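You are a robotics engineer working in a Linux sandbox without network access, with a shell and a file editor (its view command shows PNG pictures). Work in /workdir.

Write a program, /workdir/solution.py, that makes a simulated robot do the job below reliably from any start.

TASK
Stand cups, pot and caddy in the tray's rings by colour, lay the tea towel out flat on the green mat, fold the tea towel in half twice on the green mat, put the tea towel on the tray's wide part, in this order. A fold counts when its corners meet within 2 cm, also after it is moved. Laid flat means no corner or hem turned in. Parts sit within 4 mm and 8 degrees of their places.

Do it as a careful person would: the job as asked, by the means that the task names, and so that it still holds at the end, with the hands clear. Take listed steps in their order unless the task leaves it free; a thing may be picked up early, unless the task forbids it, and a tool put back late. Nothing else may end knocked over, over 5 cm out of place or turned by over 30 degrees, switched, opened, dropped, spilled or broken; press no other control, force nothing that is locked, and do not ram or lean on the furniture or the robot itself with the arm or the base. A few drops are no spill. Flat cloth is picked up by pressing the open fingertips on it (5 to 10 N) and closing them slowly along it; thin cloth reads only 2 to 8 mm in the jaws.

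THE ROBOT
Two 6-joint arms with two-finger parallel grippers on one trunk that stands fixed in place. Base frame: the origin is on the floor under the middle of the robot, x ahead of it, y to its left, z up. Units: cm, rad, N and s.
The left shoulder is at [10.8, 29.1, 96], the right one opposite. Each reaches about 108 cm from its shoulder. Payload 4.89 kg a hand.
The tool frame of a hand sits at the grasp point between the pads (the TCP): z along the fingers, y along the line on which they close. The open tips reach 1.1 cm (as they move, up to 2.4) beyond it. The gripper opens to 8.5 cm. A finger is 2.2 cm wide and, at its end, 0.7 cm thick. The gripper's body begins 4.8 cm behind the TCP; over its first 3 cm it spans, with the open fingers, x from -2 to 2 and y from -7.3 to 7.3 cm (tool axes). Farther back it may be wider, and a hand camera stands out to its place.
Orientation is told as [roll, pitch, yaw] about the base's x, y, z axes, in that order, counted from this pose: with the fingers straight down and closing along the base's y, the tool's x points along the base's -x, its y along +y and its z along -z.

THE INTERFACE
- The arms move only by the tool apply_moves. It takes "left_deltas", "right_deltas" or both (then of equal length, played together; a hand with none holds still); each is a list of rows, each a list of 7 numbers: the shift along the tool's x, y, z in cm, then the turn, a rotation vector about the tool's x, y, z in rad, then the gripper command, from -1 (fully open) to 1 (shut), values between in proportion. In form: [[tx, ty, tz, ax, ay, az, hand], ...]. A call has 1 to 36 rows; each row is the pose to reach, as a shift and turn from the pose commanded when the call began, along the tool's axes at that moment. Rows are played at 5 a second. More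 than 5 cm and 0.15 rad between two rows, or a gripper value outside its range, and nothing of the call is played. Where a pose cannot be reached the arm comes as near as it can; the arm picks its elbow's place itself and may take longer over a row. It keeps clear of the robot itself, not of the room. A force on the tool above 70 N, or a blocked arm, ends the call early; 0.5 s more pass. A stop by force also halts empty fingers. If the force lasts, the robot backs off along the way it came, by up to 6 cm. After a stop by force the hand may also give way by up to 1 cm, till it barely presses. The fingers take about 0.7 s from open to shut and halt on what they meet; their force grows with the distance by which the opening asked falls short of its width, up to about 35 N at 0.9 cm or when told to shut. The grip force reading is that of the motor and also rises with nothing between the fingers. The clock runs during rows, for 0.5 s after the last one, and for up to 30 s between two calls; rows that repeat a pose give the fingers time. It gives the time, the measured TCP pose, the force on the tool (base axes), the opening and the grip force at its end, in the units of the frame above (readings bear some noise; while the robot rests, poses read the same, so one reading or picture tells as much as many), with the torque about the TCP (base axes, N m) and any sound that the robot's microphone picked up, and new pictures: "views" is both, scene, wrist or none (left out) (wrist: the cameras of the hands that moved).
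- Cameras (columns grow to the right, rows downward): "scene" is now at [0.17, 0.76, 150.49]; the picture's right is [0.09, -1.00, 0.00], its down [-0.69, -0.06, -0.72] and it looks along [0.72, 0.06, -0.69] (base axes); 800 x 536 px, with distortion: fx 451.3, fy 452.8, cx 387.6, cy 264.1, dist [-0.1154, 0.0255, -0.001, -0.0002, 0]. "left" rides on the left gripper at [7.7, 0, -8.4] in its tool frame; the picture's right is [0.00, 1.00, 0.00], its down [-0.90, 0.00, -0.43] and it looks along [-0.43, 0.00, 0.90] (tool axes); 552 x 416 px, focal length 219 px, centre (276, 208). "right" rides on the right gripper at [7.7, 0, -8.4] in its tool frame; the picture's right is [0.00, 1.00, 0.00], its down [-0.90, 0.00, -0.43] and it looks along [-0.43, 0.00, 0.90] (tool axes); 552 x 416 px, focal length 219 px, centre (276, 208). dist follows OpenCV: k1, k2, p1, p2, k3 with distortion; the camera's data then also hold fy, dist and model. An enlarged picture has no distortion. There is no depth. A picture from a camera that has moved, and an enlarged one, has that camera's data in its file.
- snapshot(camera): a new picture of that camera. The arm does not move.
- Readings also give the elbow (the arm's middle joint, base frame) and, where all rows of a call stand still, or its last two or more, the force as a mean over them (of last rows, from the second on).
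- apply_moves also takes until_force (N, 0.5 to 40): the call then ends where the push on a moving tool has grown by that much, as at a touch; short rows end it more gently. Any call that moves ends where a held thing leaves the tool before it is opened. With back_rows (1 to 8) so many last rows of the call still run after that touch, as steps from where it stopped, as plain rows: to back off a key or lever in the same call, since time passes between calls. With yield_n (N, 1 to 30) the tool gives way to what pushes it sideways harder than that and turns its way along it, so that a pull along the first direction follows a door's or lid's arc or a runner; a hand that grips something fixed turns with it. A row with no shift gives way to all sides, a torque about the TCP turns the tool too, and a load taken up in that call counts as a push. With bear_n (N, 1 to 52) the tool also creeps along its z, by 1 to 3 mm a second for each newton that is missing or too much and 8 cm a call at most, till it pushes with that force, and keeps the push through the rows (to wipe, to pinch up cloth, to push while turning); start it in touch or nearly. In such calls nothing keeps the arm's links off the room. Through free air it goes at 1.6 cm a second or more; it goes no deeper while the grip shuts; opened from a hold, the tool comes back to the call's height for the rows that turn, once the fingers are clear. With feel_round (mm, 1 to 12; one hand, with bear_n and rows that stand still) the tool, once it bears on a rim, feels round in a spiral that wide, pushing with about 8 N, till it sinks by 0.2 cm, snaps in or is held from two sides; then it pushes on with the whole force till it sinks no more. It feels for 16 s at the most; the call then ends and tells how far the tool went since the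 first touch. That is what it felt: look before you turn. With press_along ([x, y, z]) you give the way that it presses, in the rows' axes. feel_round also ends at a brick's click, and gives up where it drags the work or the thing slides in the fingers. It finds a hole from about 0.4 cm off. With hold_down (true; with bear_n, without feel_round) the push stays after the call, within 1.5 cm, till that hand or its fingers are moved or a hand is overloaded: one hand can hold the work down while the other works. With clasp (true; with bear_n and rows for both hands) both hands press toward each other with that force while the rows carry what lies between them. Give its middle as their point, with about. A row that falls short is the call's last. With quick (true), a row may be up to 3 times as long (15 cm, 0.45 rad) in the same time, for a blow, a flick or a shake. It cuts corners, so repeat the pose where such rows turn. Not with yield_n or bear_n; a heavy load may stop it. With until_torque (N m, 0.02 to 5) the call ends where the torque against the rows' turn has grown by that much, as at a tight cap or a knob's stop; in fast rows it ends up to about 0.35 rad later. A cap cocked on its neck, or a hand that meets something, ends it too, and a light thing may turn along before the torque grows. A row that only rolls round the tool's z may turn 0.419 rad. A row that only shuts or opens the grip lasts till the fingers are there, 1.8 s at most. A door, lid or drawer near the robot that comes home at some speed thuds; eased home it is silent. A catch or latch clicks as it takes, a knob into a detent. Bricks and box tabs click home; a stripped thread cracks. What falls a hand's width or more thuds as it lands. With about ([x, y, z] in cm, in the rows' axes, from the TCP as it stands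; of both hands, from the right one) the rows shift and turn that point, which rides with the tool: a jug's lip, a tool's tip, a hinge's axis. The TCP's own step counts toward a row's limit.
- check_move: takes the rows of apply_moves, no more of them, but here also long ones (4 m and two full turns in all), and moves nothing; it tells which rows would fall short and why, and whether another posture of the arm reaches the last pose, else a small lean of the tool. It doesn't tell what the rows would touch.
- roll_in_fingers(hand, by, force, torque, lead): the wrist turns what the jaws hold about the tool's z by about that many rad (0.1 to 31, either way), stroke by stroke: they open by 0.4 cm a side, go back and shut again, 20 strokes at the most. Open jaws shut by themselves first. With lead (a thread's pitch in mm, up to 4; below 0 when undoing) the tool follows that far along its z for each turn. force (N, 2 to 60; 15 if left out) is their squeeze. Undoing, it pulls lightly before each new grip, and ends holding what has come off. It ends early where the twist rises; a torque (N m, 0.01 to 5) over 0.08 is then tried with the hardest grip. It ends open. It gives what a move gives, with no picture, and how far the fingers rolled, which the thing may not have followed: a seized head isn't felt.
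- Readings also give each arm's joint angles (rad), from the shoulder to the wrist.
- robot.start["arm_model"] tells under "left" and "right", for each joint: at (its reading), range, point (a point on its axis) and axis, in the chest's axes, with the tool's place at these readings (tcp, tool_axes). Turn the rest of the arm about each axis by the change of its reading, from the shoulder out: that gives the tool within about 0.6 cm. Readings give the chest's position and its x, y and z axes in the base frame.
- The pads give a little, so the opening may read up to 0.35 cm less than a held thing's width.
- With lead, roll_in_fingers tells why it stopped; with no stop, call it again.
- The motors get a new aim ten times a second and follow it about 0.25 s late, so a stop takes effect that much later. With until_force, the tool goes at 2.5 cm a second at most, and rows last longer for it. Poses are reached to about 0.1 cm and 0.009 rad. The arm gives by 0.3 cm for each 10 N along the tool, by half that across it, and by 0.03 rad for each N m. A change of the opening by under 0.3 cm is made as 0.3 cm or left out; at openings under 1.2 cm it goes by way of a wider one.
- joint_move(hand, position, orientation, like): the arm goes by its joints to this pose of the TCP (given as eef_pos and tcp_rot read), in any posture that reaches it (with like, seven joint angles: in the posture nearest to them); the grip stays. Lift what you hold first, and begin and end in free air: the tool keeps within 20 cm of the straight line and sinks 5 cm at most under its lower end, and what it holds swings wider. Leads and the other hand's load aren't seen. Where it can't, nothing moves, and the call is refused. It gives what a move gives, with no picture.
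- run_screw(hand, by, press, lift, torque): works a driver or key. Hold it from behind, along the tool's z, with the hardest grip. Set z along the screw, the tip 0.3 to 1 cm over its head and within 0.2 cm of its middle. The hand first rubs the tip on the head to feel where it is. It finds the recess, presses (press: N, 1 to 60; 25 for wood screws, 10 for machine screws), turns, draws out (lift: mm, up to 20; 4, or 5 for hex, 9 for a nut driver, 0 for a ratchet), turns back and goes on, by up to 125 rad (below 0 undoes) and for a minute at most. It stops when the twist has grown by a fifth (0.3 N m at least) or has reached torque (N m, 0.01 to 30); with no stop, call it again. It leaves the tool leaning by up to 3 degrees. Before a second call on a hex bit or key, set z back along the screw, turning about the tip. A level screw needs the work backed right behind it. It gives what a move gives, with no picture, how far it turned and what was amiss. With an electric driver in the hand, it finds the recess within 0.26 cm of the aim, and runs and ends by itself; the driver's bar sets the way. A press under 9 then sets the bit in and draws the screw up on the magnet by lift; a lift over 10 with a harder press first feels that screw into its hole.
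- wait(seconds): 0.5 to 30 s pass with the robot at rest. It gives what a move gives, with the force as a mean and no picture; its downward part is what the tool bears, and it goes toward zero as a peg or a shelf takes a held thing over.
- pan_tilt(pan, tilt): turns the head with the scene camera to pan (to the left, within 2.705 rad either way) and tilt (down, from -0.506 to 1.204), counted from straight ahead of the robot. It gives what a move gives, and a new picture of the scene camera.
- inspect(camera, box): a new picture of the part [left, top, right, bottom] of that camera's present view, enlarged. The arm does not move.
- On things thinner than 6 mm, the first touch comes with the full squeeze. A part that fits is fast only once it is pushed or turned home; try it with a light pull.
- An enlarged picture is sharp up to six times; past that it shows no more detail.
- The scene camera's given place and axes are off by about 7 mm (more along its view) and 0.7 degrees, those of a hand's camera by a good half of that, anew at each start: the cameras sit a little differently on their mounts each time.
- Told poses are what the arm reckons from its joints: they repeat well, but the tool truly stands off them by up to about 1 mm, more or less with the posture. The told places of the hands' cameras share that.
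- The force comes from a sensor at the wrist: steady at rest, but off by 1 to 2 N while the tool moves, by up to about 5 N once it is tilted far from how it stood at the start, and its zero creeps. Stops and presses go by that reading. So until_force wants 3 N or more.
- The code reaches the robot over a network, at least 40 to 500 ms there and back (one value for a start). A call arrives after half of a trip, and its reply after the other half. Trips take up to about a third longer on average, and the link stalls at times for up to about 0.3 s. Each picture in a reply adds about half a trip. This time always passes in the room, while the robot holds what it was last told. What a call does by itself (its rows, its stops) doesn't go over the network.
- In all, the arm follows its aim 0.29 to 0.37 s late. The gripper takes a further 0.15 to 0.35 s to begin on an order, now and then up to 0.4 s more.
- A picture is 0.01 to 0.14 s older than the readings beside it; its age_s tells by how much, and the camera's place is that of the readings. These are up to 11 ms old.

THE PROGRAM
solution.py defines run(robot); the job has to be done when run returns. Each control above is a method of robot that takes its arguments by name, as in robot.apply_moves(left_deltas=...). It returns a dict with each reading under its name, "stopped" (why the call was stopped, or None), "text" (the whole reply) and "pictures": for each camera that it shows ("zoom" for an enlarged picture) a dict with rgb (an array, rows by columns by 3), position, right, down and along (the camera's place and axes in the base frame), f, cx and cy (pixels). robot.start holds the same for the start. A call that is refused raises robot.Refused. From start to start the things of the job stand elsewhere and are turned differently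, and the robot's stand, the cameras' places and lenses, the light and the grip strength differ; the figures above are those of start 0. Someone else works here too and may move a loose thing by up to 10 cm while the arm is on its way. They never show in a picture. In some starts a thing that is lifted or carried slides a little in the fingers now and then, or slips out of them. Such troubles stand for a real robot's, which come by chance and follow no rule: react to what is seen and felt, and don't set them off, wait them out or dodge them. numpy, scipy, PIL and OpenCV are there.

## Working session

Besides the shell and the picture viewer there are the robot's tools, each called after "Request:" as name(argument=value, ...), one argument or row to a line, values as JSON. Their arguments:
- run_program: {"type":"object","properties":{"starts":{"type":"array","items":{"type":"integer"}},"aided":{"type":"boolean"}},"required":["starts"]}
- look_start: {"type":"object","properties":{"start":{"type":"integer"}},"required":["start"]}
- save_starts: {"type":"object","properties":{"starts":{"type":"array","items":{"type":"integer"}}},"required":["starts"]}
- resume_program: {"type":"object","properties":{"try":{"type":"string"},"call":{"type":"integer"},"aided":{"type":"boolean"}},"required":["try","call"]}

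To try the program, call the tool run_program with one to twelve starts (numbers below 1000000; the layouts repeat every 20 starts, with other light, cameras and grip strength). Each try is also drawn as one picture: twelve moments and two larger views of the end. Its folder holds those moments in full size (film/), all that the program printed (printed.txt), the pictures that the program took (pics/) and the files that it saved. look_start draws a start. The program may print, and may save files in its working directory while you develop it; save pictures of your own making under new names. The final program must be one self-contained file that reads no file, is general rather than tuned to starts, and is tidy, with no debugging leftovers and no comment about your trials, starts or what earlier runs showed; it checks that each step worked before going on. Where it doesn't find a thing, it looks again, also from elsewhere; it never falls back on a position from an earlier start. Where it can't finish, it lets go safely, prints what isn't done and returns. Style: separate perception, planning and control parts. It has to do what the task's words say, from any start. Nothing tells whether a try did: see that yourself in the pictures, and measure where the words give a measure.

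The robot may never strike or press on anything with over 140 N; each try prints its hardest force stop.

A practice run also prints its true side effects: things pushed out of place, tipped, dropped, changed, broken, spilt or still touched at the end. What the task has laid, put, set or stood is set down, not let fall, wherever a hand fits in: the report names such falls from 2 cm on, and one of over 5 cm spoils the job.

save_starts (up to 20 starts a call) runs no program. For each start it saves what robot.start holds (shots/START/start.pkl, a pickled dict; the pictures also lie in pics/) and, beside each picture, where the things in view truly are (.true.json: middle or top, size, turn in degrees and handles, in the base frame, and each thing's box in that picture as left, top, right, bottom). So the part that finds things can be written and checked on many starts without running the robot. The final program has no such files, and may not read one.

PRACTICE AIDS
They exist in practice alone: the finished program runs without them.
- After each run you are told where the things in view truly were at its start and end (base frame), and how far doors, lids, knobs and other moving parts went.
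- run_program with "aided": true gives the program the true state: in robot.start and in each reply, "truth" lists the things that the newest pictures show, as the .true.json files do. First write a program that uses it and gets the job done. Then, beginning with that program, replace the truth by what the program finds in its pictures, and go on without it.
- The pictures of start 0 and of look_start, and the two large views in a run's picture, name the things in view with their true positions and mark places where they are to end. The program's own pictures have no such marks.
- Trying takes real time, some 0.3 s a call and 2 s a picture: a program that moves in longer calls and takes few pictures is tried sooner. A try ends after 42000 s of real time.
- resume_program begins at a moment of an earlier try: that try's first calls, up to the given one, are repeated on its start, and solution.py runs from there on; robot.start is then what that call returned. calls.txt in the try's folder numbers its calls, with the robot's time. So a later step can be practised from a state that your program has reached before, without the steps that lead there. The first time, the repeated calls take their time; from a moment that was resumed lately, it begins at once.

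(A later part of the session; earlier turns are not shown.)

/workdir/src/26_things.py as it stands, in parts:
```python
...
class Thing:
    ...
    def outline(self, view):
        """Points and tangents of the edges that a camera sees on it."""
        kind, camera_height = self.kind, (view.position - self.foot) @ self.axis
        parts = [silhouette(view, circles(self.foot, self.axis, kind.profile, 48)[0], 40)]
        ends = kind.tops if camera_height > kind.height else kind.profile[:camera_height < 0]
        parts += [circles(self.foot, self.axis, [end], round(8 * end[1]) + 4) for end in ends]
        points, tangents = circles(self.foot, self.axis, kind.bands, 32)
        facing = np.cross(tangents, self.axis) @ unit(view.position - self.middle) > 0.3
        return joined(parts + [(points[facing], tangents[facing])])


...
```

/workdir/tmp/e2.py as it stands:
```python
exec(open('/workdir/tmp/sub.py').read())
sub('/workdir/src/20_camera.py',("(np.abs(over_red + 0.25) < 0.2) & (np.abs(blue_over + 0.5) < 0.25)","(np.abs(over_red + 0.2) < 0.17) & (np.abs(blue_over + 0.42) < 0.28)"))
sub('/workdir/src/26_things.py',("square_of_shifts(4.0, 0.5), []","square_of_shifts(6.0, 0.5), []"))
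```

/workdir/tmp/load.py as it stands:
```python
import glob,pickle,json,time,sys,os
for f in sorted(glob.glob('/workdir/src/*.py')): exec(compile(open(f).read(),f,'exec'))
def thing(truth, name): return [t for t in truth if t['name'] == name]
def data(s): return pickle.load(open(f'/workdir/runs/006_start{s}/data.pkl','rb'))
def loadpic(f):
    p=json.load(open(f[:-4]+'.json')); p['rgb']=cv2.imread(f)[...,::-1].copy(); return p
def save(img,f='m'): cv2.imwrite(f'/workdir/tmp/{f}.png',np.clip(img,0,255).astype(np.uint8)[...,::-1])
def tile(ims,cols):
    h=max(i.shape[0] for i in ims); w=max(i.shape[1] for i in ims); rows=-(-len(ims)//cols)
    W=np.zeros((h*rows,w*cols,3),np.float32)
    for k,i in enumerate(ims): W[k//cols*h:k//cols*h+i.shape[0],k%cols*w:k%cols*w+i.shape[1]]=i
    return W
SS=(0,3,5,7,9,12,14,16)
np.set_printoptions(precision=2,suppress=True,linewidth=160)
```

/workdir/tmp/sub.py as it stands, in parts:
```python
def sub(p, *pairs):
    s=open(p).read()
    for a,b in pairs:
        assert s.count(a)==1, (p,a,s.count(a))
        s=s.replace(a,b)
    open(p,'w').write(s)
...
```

```bash
cd /workdir; cat src/60_rig.py src/70_table.py src/72_tea_set.py src/90_run.py
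```

```text
# ======================================================================================
# Control: arms, grippers and cameras
# ======================================================================================

BRISK, STEADY, GENTLE = 4.8, 3.0, 1.0
PARKED = {"left": Pose([48.0, 62.0, 104.0]), "right": Pose([50.0, -50.0, 104.0])}


class Rig:
    """The robot, commanded in poses of the base frame. Paces are in cm a row."""

    def __init__(self, robot):
        self.robot, self.reply = robot, robot.start
        self.arms = {hand: Arm(robot.start, hand) for hand in HANDS}
        self.asked = {hand: min(FULLY_OPEN, self.opening(hand)) for hand in HANDS}
        self.carries_thing = False
        self.lenses = dict(robot.start["pictures"])
        self.mounts = {camera: np.zeros(6) for camera in self.lenses}
        self.whites = {camera: white_of(picture["rgb"]) for camera, picture in self.lenses.items()}

    def call(self, control, **arguments):
        try:
            return getattr(self.robot, control)(**arguments)
        except self.robot.Refused as refusal:
            raise Trouble(f"{control} was refused ({refusal})") from None

    def pose(self, hand):
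        axes = Rotation.from_euler("xyz", self.reply[hand + "_tcp_rot"]).as_matrix() @ TOOL_DOWN
        return Pose.from_axes(self.reply[hand + "_eef_pos"], axes,
                              self.arms[hand].rough_yaw(self.reply[hand + "_joint angles"]))

    def opening(self, hand):
        return self.reply[hand + "_width"]

    def tip(self, hand):
        return self.pose(hand).place_of(tip_reach(self.opening(hand)) * UP)

    @staticmethod
    def row(base, pose, opening):
        return [*map(float, (pose.position - base.position) @ base.axes),
                *map(float, Rotation.from_matrix(base.axes.T @ pose.axes).as_rotvec()),
                float(1 - 2 * opening / FULLY_OPEN)]

    def play(self, rows, openings=None, **options):
        """Plays rows of poses, in as many calls as it takes; tells whether they all ran.

        A call also ends where an arm lags a little or cloth drops off the fingers. The rows are
        then taken up from there.
        """
        first, total = 0, min(map(len, rows.values()), default=0)
        while first < total:
            bases = {hand: self.pose(hand) for hand in rows}
            indices = list(itertools.takewhile(
                lambda index: all(bases[hand].turn_to(rows[hand][index]) < 2.4 for hand in rows),
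                range(first, min(first + 36, total))))
            self.reply = self.call("apply_moves", **options, **{hand + "_deltas": [
                self.row(bases[hand], rows[hand][index], openings[index] if openings else self.asked[hand])
                for index in indices] for hand in rows})
            stopped = self.reply["stopped"]
            if stopped and (self.carries_thing or "left the tool" not in stopped):
                return False
            gaps = [max(self.pose(hand).gap_to(rows[hand][index]) for hand in rows) for index in indices]
            if not stopped and min(gaps) > 1.6:
                raise Trouble("an arm fell short of a pose")
            ran_out = not stopped and gaps[-1] < max(min(gaps) + 0.1, 1.0)
            first = indices[-1] + 1 if ran_out else max(indices[np.argmin(gaps)], first + 1)
        return True

    def move(self, paths, pace=BRISK):
        """Moves one hand or both together along lists of poses."""
        paths = {hand: [self.pose(hand), *map(self.arms[hand].eased, path)]
                 for hand, path in paths.items()}
        if paths and not self.play(path_rows(paths, pace)):
            raise Trouble(self.reply["stopped"])

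    def go(self, hand, *poses, pace=BRISK):
        self.move({hand: poses}, pace)

    def go_until_touch(self, hand, *poses, pace, force=4.0):
        """Moves along poses; tells whether the hand met something on the way."""
        return not self.play(path_rows({hand: [self.pose(hand), *poses]}, pace), until_force=force)

    def feel_for_hole(self, hand):
        """Presses what the hand holds down and feels round until it sinks."""
        pose = self.pose(hand)
        self.play({hand: [pose] * 2}, bear_n=8.0, feel_round=5.0,
                  press_along=[*map(float, -UP @ pose.axes)])

    def preset(self, hands, opening):
        """Asks for an opening that the jaws take during the next move."""
        self.asked.update({hand: opening for hand in hands})
        self.carries_thing = False

    def grip(self, hands, opening):
        """Sets the opening of the hands' jaws and waits for them."""
        self.preset(hands, opening)
        self.play({hand: [self.pose(hand)] for hand in hands})

    def shut_on_ground(self, hands, press):
        """Shuts the jaws slowly and with their tips pressing down."""
        for _ in range(3):
            count = round(max(map(self.opening, hands)) / 0.45) + 1
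            deltas = {}
            for hand in hands:
                pose, first = self.pose(hand), min(self.opening(hand), FULLY_OPEN)
                steps = [first, first, *np.linspace(first, 0.0, count), 0.0]
                deltas[hand + "_deltas"] = [self.row(pose, pose, step * (step > 1.25)) for step in steps]
            self.reply = self.call("apply_moves", **deltas, bear_n=press)
            if not self.reply["stopped"]:
                break
        self.preset(hands, 0.0)

    def rise(self, hands, z, pace=STEADY):
        """Lifts the hands that are lower than z straight up to that height."""
        poses = {hand: self.pose(hand) for hand in hands}
        self.move({hand: [pose.raised_to(z)] for hand, pose in poses.items()
                   if pose.position[2] < z - 1}, pace)

    def park(self, hands):
        self.move({hand: [PARKED[hand]] for hand in hands if self.pose(hand).gap_to(PARKED[hand]) > 2})

    def turn_head(self, pan, tilt):
        self.reply = self.call("pan_tilt", pan=pan, tilt=tilt)
        self.lenses["scene"] = self.reply["pictures"]["scene"]

    def picture(self, camera, framing=None):
        """A new picture; enlarged round the points of framing, if they are given."""
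        if framing is None:
            return self.call("snapshot", camera=camera)["pictures"][camera]
        lens = self.lenses[camera]
        if camera in HANDS:
            pose = self.pose(camera)
            axes = zip(("right", "down", "along"), CAMERA_AXES @ pose.axes.T)
            lens = dict(lens, position=pose.place_of(CAMERA_PLACE), **dict(axes))
        pixels = View(lens, self.mounts[camera]).project(framing)[0]
        size = np.array(lens["rgb"].shape[1::-1])
        half = size / 2 * np.clip((np.ptp(pixels, axis=0) / size).max(), 0.17, 0.98)
        middle = np.clip((pixels.min(axis=0) + pixels.max(axis=0)) / 2, half, size - half)
        box = [int(round(value)) for value in (*(middle - half), *(middle + half))]
        return self.call("inspect", camera=camera, box=box)["pictures"]["zoom"]

    def view(self, camera, picture):
        return View(picture, self.mounts[camera], self.whites[camera],
                    self.opening(camera) if camera in HANDS else None)

    def look(self, camera, framing=None):
        return self.view(camera, self.picture(camera, framing))


# ======================================================================================
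# The job: getting to know the table
# ======================================================================================

@dataclass
class Table:
    z: float
    mat: Rectangle
    edge_x: float = None

    @property
    def clear_z(self):
        """The height at which a hand passes over everything on the table."""
        return self.z + 13.0

    @property
    def near_x(self):
        return self.mat.centre[0] - self.mat.width / 2

    @property
    def farthest_x(self):
        """How far ahead a raised hand may go: the window sill juts out over the table's back."""
        return self.mat.centre[0] + self.mat.width / 2 - 3.0

    @property
    def left_y(self):
        return self.mat.centre[1] + self.mat.length / 2

    @property
    def tray_side(self):
        """The corners of the region that holds the tray, the things and the heaped towel."""
        return self.mat.centre + (-32.0, 0.0), self.mat.centre + (32.0, 75.0)

    @property
    def other_side(self):
        return self.mat.centre + (-34.0, -50.0), self.mat.centre + (34.0, 0.0)


def locate_mat(rig, variant):
    """The table with its rough height, and the head's view of it."""
    place = ((60.0, -15.0), (68.0, -35.0), (62.0, 0.0))[variant % 3]
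    rig.move({"left": [PARKED["left"]], "right": [Pose(at_height(place, 108.0))]})
    from_hand = rig.look("right")
    rig.park(HANDS)
    if variant:
        rig.turn_head(0.15 * (-1) ** variant, 0.8)
    from_head = rig.look("scene")
    z = guess_table_height(from_head, from_hand)
    mat = z and find_mat(from_head, z)
    if not mat:
        raise Trouble("the green mat was not found")
    return Table(z, mat), from_head


def touch_table(rig, table):
    """The table's exact height, felt with the fingertips on the mat."""
    def tip_at(z):
        return Pose.placing(tip_reach(3.0) * UP, at_height(table.mat.point(-0.3, 0.4), z), 0.0, (0, 0))

    rig.preset(["right"], 3.0)
    rig.go("right", tip_at(max(table.z + 15, rig.tip("right")[2] - 15)))
    if not rig.go_until_touch("right", tip_at(table.z - 10), pace=0.45):
        raise Trouble("the table was not felt under the mat")
    z = rig.tip("right")[2]
    rig.rise(["right"], z + 15)
    return z


def calibrate_cameras(rig, table, variant):
    """Finds each camera's colour cast and true mounting, and with them the exact table."""
    targets = {"right": table.mat.point(-0.4, 0.45), "left": table.mat.point(0.75, 0.4)}
    pictures = {hand: [] for hand in targets}
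    rig.preset(HANDS, FULLY_OPEN)
    for standoff, yaw, tilt in ((36, 1.1, -0.15), (30, 0.4, 0.4), (44, 0.0, 0.0), (38, -1.1, -0.1)):
        rig.move({hand: [rig.arms[hand].viewpoint(at_height(target, table.z), standoff + 2 * variant,
                                                  yaw, tilt)] for hand, target in targets.items()})
        for hand in targets:
            pictures[hand].append(rig.picture(hand))
    rig.park(HANDS)
    pictures["scene"] = [rig.picture("scene", at_height(table.mat.corners(3.0), table.z))]
    mat = table.mat
    for camera, shots in pictures.items():
        opening = FULLY_OPEN if camera in HANDS else None
        white = table_white([View(shot, opening=opening) for shot in shots], mat, table.z)
        mount, mat, misfit = calibrate_mount(shots, white, opening, mat, table.z)
        if misfit > 1.0:
            raise Trouble(f"the {camera} camera does not show the mat's edges clearly")
        rig.whites[camera], rig.mounts[camera] = white, mount
    edge_x = table_edge_x([rig.view("right", shot) for shot in pictures["right"]], mat, table.z)
    if edge_x is None:
        raise Trouble("the table's near edge was not found")
    return Table(table.z, mat, edge_x)


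def measure_table(rig):
    """Finds the table and the mat and calibrates the cameras; from other places if need be."""
    for variant in range(4):
        try:
            table, view = locate_mat(rig, variant)
            table.z = touch_table(rig, table)
            table.mat = find_mat(view, table.z) or table.mat
            return calibrate_cameras(rig, table, variant)
        except Trouble as trouble:
            print(f"Looking again: {trouble}.")
            rig.rise(HANDS, PARKED["right"].position[2])
    raise Trouble("the table and the mat could not be measured")


# ======================================================================================
# The job: cups, pot and caddy into their rings
# ======================================================================================

@dataclass
class TeaSet:
    """The tray, the kind that each ring is meant for, and the things that were found."""
    tray: Tray
    kinds: list
    things: list
    towel_spots: np.ndarray

    def seated(self, ring):
        return next((thing for thing in self.things if thing.kind is self.kinds[ring]
                     and distance(thing.foot[:2], self.tray.seat(ring)[:2]) < 0.45), None)

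    @property
    def loose(self):
        seated = [self.seated(ring) for ring in range(4)]
        return [thing for thing in self.things if thing not in seated]

    def obstacles_for(self, thing):
        return Obstacles(self.tray, [other for other in self.things if other is not thing],
                         self.towel_spots)


def view_tray_side(rig, table, variant):
    """Views of the tray's side of the table from the head and from two places of the left hand."""
    low, high = table.tray_side
    middle = at_height([(low[0] + high[0]) / 2, table.left_y + 12], table.z)
    swing = 0.35 * (0, 1, -1)[variant % 3]
    rig.park(["left"])
    views = [rig.look("scene", at_height(list(itertools.product(
        (low[0] + 4, high[0] - 2), (table.left_y - 12, table.left_y + 42))), table.z))]
    for aside, yaw in ((8.0, swing - 0.5), (-8.0, swing + 0.5)):
        rig.go("left", rig.arms["left"].viewpoint(middle + (0, aside, 0), 38.0, yaw, 0.15))
        views.append(rig.look("left"))
    return views


def survey_tea_set(rig, table, variant, known=None):
    """Finds the tray and the things. Rings that things hide keep the kinds known before."""
    views = view_tray_side(rig, table, variant)
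    tray, fit = refine_tray(views, known.tray, known.things) if known else (None, 0.0)
    tray = tray if fit > 0.5 else find_tray(views, *table.tray_side, table.z)
    kinds = tray and (known.kinds if known else ring_kinds(views, tray))
    if not kinds:
        raise Trouble("the tray and its rings were not found")
    return TeaSet(tray, kinds, find_things(views, *table.tray_side, tray),
                  stripe_spots(views[0], *table.tray_side, table.z + 2.0))


def holds_thing(rig, kind):
    return rig.asked["left"] + 0.15 < rig.opening("left") < 2 * kind.radius + 0.2


def pick_up(rig, thing, grasp, table):
    """Looks at the thing from close by, grips it and lifts it to the carrying height."""
    width, rise = 2 * thing.kind.radius, (table.z + CARRY_HEIGHT - thing.foot[2]) * UP
    rig.preset(["left"], width + PICK_GAP)
    rig.go("left", grasp.pose(thing.foot + rise))
    view = rig.look("left")
    seen = refine_thing([view], thing, 1.0)
    if seen.score < 0.25 or colour_share([view], thing.kind, seen.foot[None])[0] < 0.15:
        raise Trouble(f"the {thing.kind.name} is no longer where it was")
    thing.foot = seen.foot
    if rig.go_until_touch("left", grasp.pose(thing.foot + 5.0 * UP), grasp.pose(thing.foot),
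                          pace=0.5, force=6.0):
        raise Trouble(f"the fingers met something above the {thing.kind.name}")
    rig.grip(["left"], width - SQUEEZE)
    if not holds_thing(rig, thing.kind):
        raise Trouble(f"the {thing.kind.name} is not between the fingers")
    rig.carries_thing = True
    rig.go("left", grasp.pose(thing.foot + rise), pace=2.0)


def sight_ring(rig, tea_set, thing, grasp):
    """Updates the tray's pose from the hand's camera; returns the held foot in tool axes."""
    view, pose = rig.look("left"), rig.pose("left")
    meant = Thing(thing.kind, pose.place_of(grasp.foot_in_hand))
    held = refine_thing([view], meant, 1.3, np.array([pose.axes[:, 1], UP]))
    held = held if held.score > 0.5 else meant
    others = [other for other in tea_set.things if other is not thing]
    tray, fit = refine_tray([view], tea_set.tray, others + [held], reach=0.6)
    if fit < 0.35:
        raise Trouble("the tray is no longer where it was")
    tea_set.tray = tray
    return (held.foot - pose.position) @ pose.axes


def lower_into_ring(rig, tea_set, thing, ring, grasp):
    """Steers the held thing over its ring by sight and lowers it till it stands on the floor."""
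    def over_seat(height):
        return grasp.holding(in_hand, tea_set.tray.seat(ring) + height * UP)

    def on_floor():
        return rig.pose("left").place_of(in_hand)[2] < tea_set.tray.floor_z + 0.35

    in_hand = grasp.foot_in_hand
    rig.go("left", over_seat(CARRY_HEIGHT - Tray.FLOOR), pace=STEADY)
    in_hand = sight_ring(rig, tea_set, thing, grasp)
    for _ in range(2):
        rig.go("left", over_seat(1.9), pace=1.5)
        in_hand = sight_ring(rig, tea_set, thing, grasp)
        rig.go_until_touch("left", over_seat(1.3), over_seat(-0.7), pace=0.2)
        if not on_floor():
            rig.feel_for_hole("left")
        if on_floor() and holds_thing(rig, thing.kind):
            return tea_set.tray.seat(ring)
    raise Trouble(f"the {thing.kind.name} does not go into its ring")


def let_go_of(rig, kind):
    rig.grip(["left"], 2 * kind.radius + RELEASE_GAP)
    rig.go("left", rig.pose("left").shifted((CARRY_HEIGHT - Tray.FLOOR) * UP), pace=2.0)


def put_back(rig, thing, grasp, table):
    above = grasp.pose(at_height(thing.foot, table.z + CARRY_HEIGHT))
    rig.rise(["left"], above.position[2])
    rig.go("left", above, pace=STEADY)
    rig.go_until_touch("left", grasp.pose(thing.foot - 0.5 * UP), pace=0.4)
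    let_go_of(rig, thing.kind)


def fill_ring(rig, table, tea_set, ring):
    """Brings the handiest loose thing of the ring's kind into the ring."""
    kind, arm = tea_set.kinds[ring], rig.arms["left"]
    plans = [(*plan_carry(arm, thing, tea_set.tray.seat(ring), tea_set.obstacles_for(thing)), thing)
             for thing in tea_set.loose if thing.kind is kind]
    cost, at_pick, at_ring, thing = min(plans, key=lambda plan: plan[0], default=(math.inf,) * 4)
    if cost == math.inf:
        raise Trouble(f"no {kind.name} was found within reach")
    pick_up(rig, thing, at_pick, table)
    try:
        thing.foot = lower_into_ring(rig, tea_set, thing, ring, at_ring)
    except Trouble:
        if holds_thing(rig, kind):
            put_back(rig, thing, at_pick, table)
        raise
    let_go_of(rig, kind)


def seat_tea_set(rig, table, tea_set=None):
    """Fills the rings until a fresh look shows each thing in its own; returns that look."""
    for attempt in range(10):
        try:
            tea_set = survey_tea_set(rig, table, attempt, tea_set)
            empty = [ring for ring in ring_order(rig.arms["left"], tea_set.tray)
                     if not tea_set.seated(ring)]
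            if not empty:
                return tea_set
            for ring in empty:
                fill_ring(rig, table, tea_set, ring)
        except Trouble as trouble:
            print(f"Looking again: {trouble}.")
            rig.grip(["left"], min(max(rig.opening("left"), 2 * CUP.radius) + RELEASE_GAP, FULLY_OPEN))
        rig.rise(["left"], table.z + 22)
        rig.preset(["left"], FULLY_OPEN)
    raise Trouble("not all of the cups, pot and caddy could be stood in their rings")


# ======================================================================================
# The job as a whole
# ======================================================================================

def withdraw(rig):
    """Opens the jaws where they are and takes the hands up and away."""
    for hand in HANDS:
        try:
            if rig.asked[hand] < rig.opening(hand) - 0.07:
                rig.grip([hand], min(rig.opening(hand) + 2.0, FULLY_OPEN))
            rig.rise([hand], PARKED[hand].position[2] - 10.0)
            rig.park([hand])
        except Trouble as trouble:
            print(f"The {hand} hand could not be taken away: {trouble}.")


def run(robot):
    rig = Rig(robot)
    to_do = ["stand cups, pot and caddy in their rings",
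             "spread the towel, fold it twice and put it on the tray",
             "make sure that cups, pot and caddy still stand in their rings"]
    try:
        table = measure_table(rig)
        tea_set = seat_tea_set(rig, table)
        del to_do[0]
        fold_onto_tray(rig, table, tea_set)
        del to_do[0]
        seat_tea_set(rig, table, tea_set)
        print("Done.")
    except Trouble as trouble:
        print(f"Stopped: {trouble}. Not done: {'; '.join(to_do)}.")
    withdraw(rig)
```

```bash
cd /workdir; cat exp/dev.py; cat tmp/cases.py; cat tmp/t82.py; cat exp/y2.py
```

```text
# ---------------- development wrapper (not part of the final program) ----------------
import time as _time, pickle as _pickle, traceback as _tb, builtins as _b, os as _os
np.set_printoptions(precision=2, suppress=True, linewidth=200)
_LOG = open('log.txt', 'a'); _b.print('WALL', _time.strftime('%H:%M:%S'), file=_LOG); _T0 = _time.time(); TRUTH = {}; CAP = [7000]
START = int(_os.getcwd().split('start')[-1].split('_')[0]) if 'start' in _os.getcwd() else -1
def log(*a): _b.print(*a, file=_LOG, flush=True)
def print(*a): log('PRINT', *a); _b.print(*a)
class _Spy:
    def __init__(s, robot):
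        s.r = robot; s.start = robot.start; s.Refused = robot.Refused; s.n = 0; s.pics = 0; s.note(robot.start)
    def note(s, reply):
        t = reply.get('truth')
        if t:
            TRUTH['all'] = t
            for x in t: TRUTH[x['name']] = x
    def __getattr__(s, name):
        def call(**kw):
            if _time.time() - _T0 > CAP[0]: raise RuntimeError('dev time cap')
            s.n += 1; r = getattr(s.r, name)(**kw); s.note(r)
            if name in ('snapshot', 'inspect'):
                s.pics += 1; t = TRUTH.get('tea towel', {})
                log(f"{s.n:3d} pic {kw['camera']}", 'towel', t.get('own_corners'), t.get('lies_open'), t.get('top_z'))
            else:
                hs = [h for h in HANDS if h + '_deltas' in kw]
                n = len(kw[hs[0] + '_deltas']) if hs else 0
                log(f"{s.n:3d} real {_time.time()-_T0:4.0f} t {r['time']:5.1f} n{n}", *[f"{h[0]} {r[h+'_eef_pos']} {np.array(r[h+'_tcp_rot'])} F{r[h+'_ft_force']} w{r[h+'_width']} g{r[h+'_gripper_force']}" for h in hs],
                    (r['stopped'] or '')[:70], *[x[:150] for x in r['text'].split('\n') if 'reach' in x or 'short' in x or 'sound' in x])
            return r
        return call
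def _traced(name, show):
    f = globals().get(name)
    if f is None: return
    def g(*a, **k):
        r = f(*a, **k)
        try: log('   >', name, show(r, *a))
        except Exception as e: log('   >', name, 'show failed', e)
        return r
    globals()[name] = g
_NM = {'cup': 'small tea cup', 'pot': 'sugar pot', 'caddy': 'tea caddy'}
def _err(t):
    c = [x for x in TRUTH.get('all', []) if x['name'] == _NM[t.kind.name]]
    if not c: return ''
    x = min(c, key=lambda x: distance(x['centre'][:2], t.foot[:2]))
    return f"err {t.foot - np.r_[x['centre'][:2], x['foot_top_z'][0]]} tilt {x['tilt']}"
def _terr(t):
    x = TRUTH.get('tea tray')
    return x and f"err {t.centre - x['centre'][:2]} {math.degrees(wrap(t.yaw - math.radians(x['yaw']))):.1f}"
_depth = [0]
_traced('touch_table', lambda r, *a: r)
_traced('calibrate_mount', lambda r, *a: (r[0], r[1].centre, round(r[2], 2)))
_traced('survey_tea_set', lambda r, *a: [(t.kind.name, t.foot, round(t.score, 2), _err(t)) for t in r.things])
_traced('refine_tray', lambda r, *a: (r[0].centre, round(r[1], 2), _terr(r[0])))
_traced('plan_carry', lambda r, *a: r)
_rt = refine_thing
def refine_thing(views, *a, **k):
    r = _rt(views, *a, **k)
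    if len(views) == 1: log('   > refine_thing', r.kind.name, r.foot, 'from', a[0].foot, round(r.score, 2), _err(r))
    return r
_P = lambda ps: ps and {h: p and (p.spot, 'yaw', round(p.pose.yaw, 2), 'lean', p.pose.lean, 'op', p.opening) for h, p in ps.items()}
_traced('plan_spread', lambda r, *a: (_P(r[0]), r[1]))
_traced('plan_lift', lambda r, *a: r and _P({r[0]: r[1]}))
_traced('plan_fetch', lambda r, *a: _P({a[1]: r}))
_traced('plan_crease', lambda r, *a: _P(r))
_traced('plan_slide', lambda r, *a: {h: [p.position[:2] for p in v] for h, v in r.items()})
_traced('pull_taut', lambda r, *a: r)
_traced('sight_far_corner', lambda r, *a: f"('{a[2]}' {a[3]} {r} {tc().tolist() if TRUTH else ''}")
_traced('take_hem', lambda r, *a: (r, [a[0].opening(h) for h in a[1]]))
_traced('table_edge_x', lambda r, *a: r)
_traced('lay_flat', lambda r, *a: 'FLAT ' + _tz())
_traced('fold_first', lambda r, *a: 'HALF ' + _tz())
_traced('fold_second', lambda r, *a: 'PACKET ' + _tz())
_traced('look_at_wide_part', lambda r, *a: 'TRAY ' + _tz())
_traced('plan_squaring', lambda r, *a: {h: [p.position[:2] for p in v] for h, v in r.items()})
_N = [0]
def _tz(): t = TRUTH.get('tea towel'); return str((t['own_corners'], t['lies_open'], t['top_z'])) if t else ''
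def tc(): return np.array(TRUTH['tea towel']['own_corners'])[:, :2]
def _spread():
    if 'tea towel' not in TRUTH: return ''
    c = tc()
    return f"SPREAD {np.round([distance(c[i], c[j]) for i, j in ((0, 1), (2, 3), (0, 3), (1, 2), (0, 2), (1, 3))], 1)}"
def draw_towel(tw, k=1):
    im = np.clip(tw.top.rgb * tw.top.seen[..., None], 0, 255).astype(np.uint8).copy(); tips = tw.tips() if len(tw.outline) else []
    P = lambda p: tuple(int(round(v)) for v in ((p - tw.top.low) / tw.CELL)[::-1])
    for t in tips:
        c = (255, 0, 0) if t.likeness > .6 else (255, 160, 0)
        cv2.line(im, P(t.place), P(t.place + 3 * t.along), c, 1)
    if 'tea towel' in TRUTH:
        for c in tc(): cv2.circle(im, P(c), 2, (255, 0, 255), 1)
    im = np.ascontiguousarray(im[::-1, ::-1]); H, W = im.shape[:2]
    for t in tips:
        x, y = P(t.place - 2 * unit(t.along + t.across)); cv2.putText(im, f"{t.likeness:.2f}".replace('0.', '.'), (W - x - 14, H - y + 4), 0, 0.4, (255, 255, 255))
    _N[0] += 1; cv2.putText(im, f"{START}/{_N[0]}", (4, 14), 0, 0.5, (255, 255, 0)); cv2.imwrite(f'top{_N[0]:02d}.png', im[:, :, ::-1])
    r = tw.quadrangle if len(tw.outline) and tw.area > 200 else None
    return f"top{_N[0]} area {tw.area:.0f} " + (f"{r.point(0, 0)} d{r.depths} b{r.breadths} skew {r.skew:.1f} dir {math.degrees(angle_of(r.point(0, 1) - r.point(0, -1))):.0f} mf {r.misfit(tw.outline):.1f} lack {np.round([c.lack for c in tw.corners], 1)} " if r else '') + _spread()
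_traced('look_at_mat', lambda r, *a: draw_towel(r))
_traced('look_at_wide_part', lambda r, *a: draw_towel(r))
def _staged(name):
    f = globals().get(name)
    if f is None: return
    def g(*a, **k):
        log('STAGE', name, 'after call', a[0].robot.n)
        if name == 'fold_onto_tray': _keep(a[0], a[1], tea_set=_pack(a[2]))
        return f(*a, **k)
    globals()[name] = g
for _n in 'fold_onto_tray fetch_towel spread_out slide_into_place open_further fold_first fold_second put_on_tray grip_closed_end hang_over_edge smooth_corners bring_far_corners_near make_neat free_hands seat_tea_set withdraw'.split(): _staged(_n)
def _pack(ts): return dict(tray=ts.tray.__dict__, kinds=[k.name for k in ts.kinds], things=[(t.kind.name, t.foot) for t in ts.things], spots=ts.towel_spots)
def _unpack(d):
    K = {k.name: k for k in KINDS}
    return TeaSet(Tray(**d['tray']), [K[n] for n in d['kinds']], [Thing(K[n], f) for n, f in d['things']], d['spots'])
def _keep(rig, table, **more):
    _pickle.dump(dict(start={k: v for k, v in rig.robot.start.items() if k in ('arm_model', 'chest position', 'pictures')}, mounts=rig.mounts, whites=rig.whites, z=table.z, mat=table.mat.__dict__, **more), open('state.pkl', 'wb'))
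def _restore(robot, folder):
    st = _pickle.load(open(f'/workdir/runs/{folder}/state.pkl', 'rb'))
    robot.start = dict(robot.start, **st['start']); rig = Rig(robot); rig.mounts, rig.whites = st['mounts'], st['whites']
    rig.asked = {h: (0.0 if rig.opening(h) < 1.5 else rig.opening(h)) for h in HANDS}
    return rig, Table(st['z'], Rectangle(**st['mat']), st['mat']['centre'][0] - 29.0), st
#EXTRA#
_run = run
def run(robot):
    try: _run(_Spy(robot))
    except BaseException:
        log(_tb.format_exc()); _b.print('DEV-EXC', _tb.format_exc().splitlines()[-1]); raise SystemExit(1)
    log('END real', round(_time.time() - _T0))
# saved surveys with tipped things: list of dict(name, views, close, truth, tray, table)
exec(open('/workdir/tmp/load.py').read())
def cal(fo):
    st=pickle.load(open(fo+'/state.pkl','rb')); return st
def mkv(p,cam,M,W,op=8.5): return View(p,M[cam],W[cam],op if cam=='left' else None)
def get_cases():
    out=[]
    st=cal('/workdir/runs/021_start22'); table=Table(st['z'],Rectangle(**st['mat'])); tray=Tray(**st['tea_set']['tray'])
    for x in pickle.load(open('/workdir/runs/021_start22/drops.pkl','rb')):
        vs=[mkv(p,c,st['mounts'],st['whites']) for c,p in x['pics']]
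        out.append(dict(name=f"d{x['n']}",views=vs[:3],close=vs[3:],truth=[(t['name'],t['centre'],t['tilt']) for t in x['truth'] if t['centre'][2]>0],tray=tray,table=table,kind=x['kind']))
    cf='/workdir/tmp/cal2.pkl'
    if not os.path.exists(cf):
        ns={}; exec(open('/workdir/tmp/t70.py').read().split("if __name__")[0],ns); C={}
        for fo in ('038_start60','041_start75','041_start79'):
            table,W,M,rest=ns['replay_calib']('/workdir/runs/'+fo); C[fo]=(table.z,table.mat.__dict__,W,M)
        pickle.dump(C,open(cf,'wb'))
    C=pickle.load(open(cf,'rb'))
    for fo,names,tr,truth in (('038_start60',('074_zoom','077_left','079_left'),(95.0,37.6,-90),[('caddy',(104,33,75),90)]),
        ('041_start75',('114_zoom','116_left','119_left'),(91.6,26.4,3),[('cup',(70.5,13.0,74.6),85)]),
        ('041_start75',('122_zoom','125_left','127_left'),(91.6,26.4,3),[('cup',(70.5,13.0,74.6),85)]),
        ('041_start79',('104_zoom','106_left','109_left'),(88.6,35.1,6),[('cup',(79.6,23.9,75.5),12),('cup',(78.9,30.7,75.4),80)])):
        z,mat,W,M=C[fo]
        vs=[mkv(loadpic(f'/workdir/runs/{fo}/pics/{n}.png'),'left' if 'left' in n else 'scene',M,W) for n in names]
        out.append(dict(name=fo[-2:],views=vs,close=[],truth=truth,tray=Tray(np.array(tr[:2]),math.radians(tr[2]),z),table=Table(z,Rectangle(**mat)),M=M,W=W))
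    return out
def desc(t): return f"{t.kind.name} {t.middle} tilt {math.degrees(t.tilt):.0f} az {math.degrees(angle_of(t.axis)):.0f} sc {t.score:.2f}"
def crop(v,t,r=5.0,n=300,draw=True):
    mid=t.middle; a=unit(mid-v.position); e1=unit(np.cross(a,UP)); e2=np.cross(a,e1)
    g=np.linspace(-r,r,n); P=mid+g[None,:,None]*e1+g[:,None,None]*e2
    im=np.ascontiguousarray(np.clip(v.sample(v.rgb,P)[0],0,255).astype(np.uint8))
    if draw:
        for p in t.outline(v)[0]:
            d=p-v.position; q=v.position+d*((mid-v.position)@a)/(d@a)-mid
            cv2.circle(im,(int(round((q@e1+r)/(2*r)*(n-1))),int(round((q@e2+r)/(2*r)*(n-1)))),1,(255,0,255),-1)
    return im
exec(open('/workdir/tmp/cases.py').read())
K={k.name:k for k in KINDS}; ims=[]
for c in get_cases():
    print('==',c['name'],[t for t in c['truth'] if t[2]>3]); kind=K[c.get('kind') or c['truth'][0][0]]
    t0=time.time(); up=search_upright(c['views'],kind,c['table'].tray_side,c['tray']); t1=time.time()
    tp=search_tipped(c['views'],kind,c['table'].tray_side,c['tray']); t2=time.time()
    print('  up %.0fs'%(t1-t0),[desc(t) for t in up]); print('  tipped %.0fs'%(t2-t1),*[desc(t) for t in tp],sep='\n     ',flush=True)
    best=by_score([t for t in tp if t.tilt>0.5])[0]
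    if c['close']:
        best=refine_pose(c['close'],best); print('  close',desc(best)); ims+=[crop(v,best) for v in c['close']]
    else: ims+=[crop(v,best) for v in c['views']]
save(tile(ims,6))
# full chain, fail fast; DROPS starts: drop things on their way and photograph the outcome
CAP[0] = 5400; DROPS = (22, 24)
_fh = free_hands; _tr = [0]
def free_hands(rig, table):
    _tr[0] += 1
    if _tr[0] > 4: raise RuntimeError('dev: fifth trouble')
    _fh(rig, table)
_lm = look_at_mat
def look_at_mat(rig, table):
    if _N[0] > 14: raise RuntimeError('dev: too many looks')
    return _lm(rig, table)
_lf = lay_flat; _nlf = [0]
def lay_flat(*a):
    _nlf[0] += 1
    if _nlf[0] > 1: raise Trouble('dev: one attempt only')
    return _lf(*a)
def drop_tests(robot):
    rig = Rig(robot); table = measure_table(rig); ts = survey_tea_set(rig, table, 0); rng = np.random.default_rng(START); arm = rig.arms['left']
    _keep(rig, table, tea_set=_pack(ts)); out = []; CAP[0] = 3000
    def truths(): return [x for x in TRUTH['all'] if x['name'] in _NM.values()]
    for n in range(16):
        K = {v: k for k, v in _NM.items()}; KK = {k.name: k for k in KINDS}
        if n == 0: now = truths()
        things = [Thing(KK[K[x['name']]], np.r_[x['centre'][:2], x['foot_top_z'][0]]) for x in now]
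        up = [t for t, x in zip(things, now) if x['tilt'] < 4 and (n < 4 or True)]
        if not up: break
        ts.things = things; thing = up[n % len(up)]
        ring = int(rng.choice([i for i in range(4) if ts.kinds[i] is thing.kind])); goal = ts.tray.seat(ring)
        if distance(goal[:2], thing.foot[:2]) < 12: goal = np.r_[table.near_x + rng.uniform(8, 30), table.left_y + 3, table.z]
        try:
            cost, a, b = plan_carry(arm, thing, goal, ts.obstacles_for(thing))
            if cost == math.inf: cost, a, b = plan_carry(arm, thing, thing.foot, ts.obstacles_for(thing))
            if cost == math.inf: continue
            pick_up(rig, thing, a, table)
            rows = path_rows({'left': [rig.pose('left'), b.pose(at_height(goal, table.z + CARRY_HEIGHT))]}, STEADY)['left']
            k = max(0, int(rng.uniform(0.45, 1.0) * len(rows)) - 2); base = rig.pose('left'); w = rig.asked['left']
            rig.reply = robot.apply_moves(left_deltas=[rig.row(base, p, w if i < k else w + 1.8) for i, p in enumerate(rows[:k + 4])]); rig.preset(['left'], FULLY_OPEN)
        except Trouble as e: log('trouble', e); rig.preset(['left'], FULLY_OPEN)
        where = rig.tip('left'); rig.rise(['left'], table.z + 22); pics = []
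        _pic = rig.picture
        def rec(cam, fr=None):
            p = _pic(cam, fr); pics.append((cam, p)); return p
        rig.picture = rec; view_tray_side(rig, table, n); now = truths()
        log('DROP', n, thing.kind.name, 'from', thing.foot, 'hand', where, [(K[x['name']], x['centre'], x['tilt']) for x in now])
        near = min(now, key=lambda x: distance(x['centre'][:2], where[:2]) + 50 * (K[x['name']] != thing.kind.name))
        if near['tilt'] > 3 or near['foot_top_z'][0] > table.z + 0.9:
            for yaw in (-1.3, 0.0, 1.3):
                try: rig.go('left', arm.viewpoint(np.array(near['centre']), 24.0, yaw, 0.2)); rig.picture('left')
                except Trouble as e: log('trouble', e)
        del rig.picture
        out.append(dict(n=n, kind=thing.kind.name, where=where, near=near, truth=now, pics=pics)); _pickle.dump(out, open('drops.pkl', 'wb'))
if START in DROPS: run = drop_tests
```

```bash
cd /workdir; cat tmp/sub.py; python3 - <<'E'
exec(open('tmp/sub.py').read())
sub('src/26_things.py',("""        ends = kind.tops if camera_height > kind.height else kind.profile[:camera_height < 0]
""","""        ends = kind.tops if camera_height > kind.height else kind.profile[:1] if camera_height < 0 else ()
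"""))
E
cat tmp/load.py; time python3 tmp/t82.py
```

```text
def sub(p, *pairs):
    s=open(p).read()
    for a,b in pairs:
        assert s.count(a)==1, (p,a,s.count(a))
        s=s.replace(a,b)
    open(p,'w').write(s)
def cut(p, first, nxt, new=''):
    s=open(p).read(); i=s.index(first); j=s.index(nxt,i) if nxt else len(s)
    open(p,'w').write(s[:i]+new+s[j:])
import glob,pickle,json,time,sys,os
for f in sorted(glob.glob('/workdir/src/*.py')): exec(compile(open(f).read(),f,'exec'))
def thing(truth, name): return [t for t in truth if t['name'] == name]
def data(s): return pickle.load(open(f'/workdir/runs/006_start{s}/data.pkl','rb'))
def loadpic(f):
    p=json.load(open(f[:-4]+'.json')); p['rgb']=cv2.imread(f)[...,::-1].copy(); return p
def save(img,f='m'): cv2.imwrite(f'/workdir/tmp/{f}.png',np.clip(img,0,255).astype(np.uint8)[...,::-1])
def tile(ims,cols):
    h=max(i.shape[0] for i in ims); w=max(i.shape[1] for i in ims); rows=-(-len(ims)//cols)
    W=np.zeros((h*rows,w*cols,3),np.float32)
    for k,i in enumerate(ims): W[k//cols*h:k//cols*h+i.shape[0],k%cols*w:k%cols*w+i.shape[1]]=i
    return W
SS=(0,3,5,7,9,12,14,16)
np.set_printoptions(precision=2,suppress=True,linewidth=160)
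== d0 [('small tea cup', [64.0, 24.0, 74.6], 85)]
  up 2s ['cup [90.46 16.16 74.68] tilt 0 az 0 sc 0.74', 'cup [83.37 35.26 75.28] tilt 0 az 0 sc 0.31', 'cup [63.98 24.13 74.68] tilt 0 az 0 sc 0.26', 'cup [82.46 28.46 75.28] tilt 0 az 0 sc 0.26', 'cup [105.58   1.37  74.68] tilt 0 az 0 sc 0.19']
  tipped 21s
     cup [90.92 16.27 74.17] tilt 22 az -172 sc 0.57
     cup [64.05 24.24 74.63] tilt 86 az 115 sc 0.62
     cup [83.14 32.55 75.97] tilt 75 az -1 sc 0.50
     cup [83.27 26.68 74.83] tilt 105 az 179 sc 0.54
     cup [105.66   1.42  72.13] tilt 36 az -0 sc 0.53
  close cup [64.04 24.16 74.71] tilt 87 az 114 sc 0.67
== d1 [('sugar pot', [74.8, 29.3, 74.7], 90)]
  up 2s ['pot [74.44 29.18 74.93] tilt 0 az 0 sc 0.43', 'pot [83.16 39.81 75.53] tilt 0 az 0 sc 0.38', 'pot [68.77 43.58 74.93] tilt 0 az 0 sc 0.27', 'pot [66.76 60.36 74.93] tilt 0 az 0 sc 0.24']
  tipped 27s
     pot [74.93 29.45 74.82] tilt 89 az 36 sc 0.72
     pot [83.75 40.1  74.83] tilt 38 az 178 sc 0.61
     pot [73.23 45.23 74.9 ] tilt 85 az 18 sc 0.41
     pot [59.61 14.34 75.22] tilt 82 az 90 sc 0.40
  close pot [74.91 29.51 74.83] tilt 91 az 36 sc 0.58
== d2 [('small tea cup', [87.1, 14.7, 74.6], 85), ('sugar pot', [74.8, 29.3, 74.7], 90)]
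  up 2s ['cup [86.15 14.82 74.68] tilt 0 az 0 sc 0.42', 'cup [83.11 35.01 75.28] tilt 0 az 0 sc 0.31', 'cup [82.87 28.94 75.28] tilt 0 az 0 sc 0.24', 'cup [102.01   9.26  74.68] tilt 0 az 0 sc 0.17', 'cup [101.86 -10.23  74.68] tilt 0 az 0 sc 0.17']
  tipped 21s
     cup [100.63 -12.76  77.15] tilt 37 az 7 sc 0.40
     cup [87.13 14.65 74.59] tilt 85 az -91 sc 0.78
     cup [103.39  -9.73  74.58] tilt 44 az 5 sc 0.42
     cup [103.9    8.6   73.56] tilt 33 az -1 sc 0.40
     cup [83.44 25.95 74.68] tilt 73 az 88 sc 0.60
  close cup [87.14 14.78 74.68] tilt 87 az -91 sc 0.81
== d3 [('small tea cup', [87.1, 14.7, 74.6], 85), ('sugar pot', [74.8, 29.3, 74.7], 90), ('tea caddy', [85.0, 41.9, 75.6], 77)]
  up 1s ['caddy [82.95 46.11 75.53] tilt 0 az 0 sc 0.35', 'caddy [83.51 41.35 75.53] tilt 0 az 0 sc 0.28', 'caddy [88.92 45.41 75.53] tilt 0 az 0 sc 0.12']
  tipped 6s
     caddy [84.82 47.29 74.75] tilt 133 az 178 sc 0.46
     caddy [85.1  41.94 75.71] tilt 76 az 49 sc 0.75
     caddy [89.9  40.35 75.89] tilt 119 az 42 sc 0.21
  close caddy [85.02 41.99 75.61] tilt 77 az 49 sc 0.77
== 60 [('caddy', (104, 33, 75), 90)]
  up 1s ['caddy [100.9   31.71  75.47] tilt 0 az 0 sc 0.39', 'caddy [105.49  47.57  75.47] tilt 0 az 0 sc 0.21', 'caddy [107.77  33.72  75.47] tilt 0 az 0 sc 0.06']
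  tipped 7s
     caddy [101.5   31.84  74.93] tilt 91 az 3 sc 0.83
     caddy [104.77  47.37  73.8 ] tilt 120 az -90 sc 0.59
     caddy [94.76 30.69 76.58] tilt 69 az -165 sc 0.15
     caddy [108.77  33.15  75.24] tilt 150 az 72 sc 0.05
== 75 [('cup', (70.5, 13.0, 74.6), 85)]
  up 2s ['cup [82.12 15.82 75.25] tilt 0 az 0 sc 0.82', 'cup [70.65 13.16 74.65] tilt 0 az 0 sc 0.32', 'cup [79.92 22.88 75.25] tilt 0 az 0 sc 0.29', 'cup [104.95  -1.59  74.65] tilt 0 az 0 sc 0.18', 'cup [100.14  -1.66  74.65] tilt 0 az 0 sc 0.14']
  tipped 20s
     cup [82.87 15.95 74.86] tilt 23 az 179 sc 0.68
     cup [70.6 13.  74.7] tilt 85 az 93 sc 0.69
     cup [80.2  21.77 76.8 ] tilt 105 az -177 sc 0.55
     cup [59.69 -0.77 74.4 ] tilt 88 az 90 sc 0.38
     cup [102.94 -14.05  76.34] tilt 32 az 2 sc 0.35
== 75 [('cup', (70.5, 13.0, 74.6), 85)]
  up 2s ['cup [82.13 15.83 75.25] tilt 0 az 0 sc 0.82', 'cup [70.33 12.9  74.65] tilt 0 az 0 sc 0.31', 'cup [80.58 24.14 75.25] tilt 0 az 0 sc 0.32', 'cup [101.86  -0.74  74.65] tilt 0 az 0 sc 0.21', 'cup [78.21 -0.68 74.65] tilt 0 az 0 sc 0.15']
  tipped 21s
     cup [103.66 -26.65  74.43] tilt 137 az -173 sc 0.44
     cup [70.56 13.03 74.71] tilt 87 az 92 sc 0.71
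     cup [82.98 15.34 75.04] tilt 35 az 146 sc 0.68
     cup [101.54 -19.03  76.39] tilt 36 az 5 sc 0.41
     cup [102.2   -0.35  75.72] tilt 34 az -3 sc 0.38
== 79 [('cup', (79.6, 23.9, 75.5), 12), ('cup', (78.9, 30.7, 75.4), 80)]
  up 2s ['cup [79.51 23.97 75.25] tilt 0 az 0 sc 0.79', 'cup [78.21 30.63 75.25] tilt 0 az 0 sc 0.42', 'cup [96.04  8.17 74.65] tilt 0 az 0 sc 0.20', 'cup [102.26 -10.4   74.65] tilt 0 az 0 sc 0.19', 'cup [100.75   8.5   74.65] tilt 0 az 0 sc 0.15']
  tipped 19s
     cup [80.06 23.9  75.55] tilt 18 az -177 sc 0.80
     cup [78.83 31.36 74.96] tilt 61 az 5 sc 0.56
     cup [99.9   8.77 72.83] tilt 101 az -90 sc 0.52
     cup [98.6  -8.36 75.09] tilt 44 az 16 sc 0.22
     cup [100.32   0.24  73.25] tilt 45 az -0 sc 0.41
real	2m36.677s
user	2m33.125s
sys	0m1.024s
```

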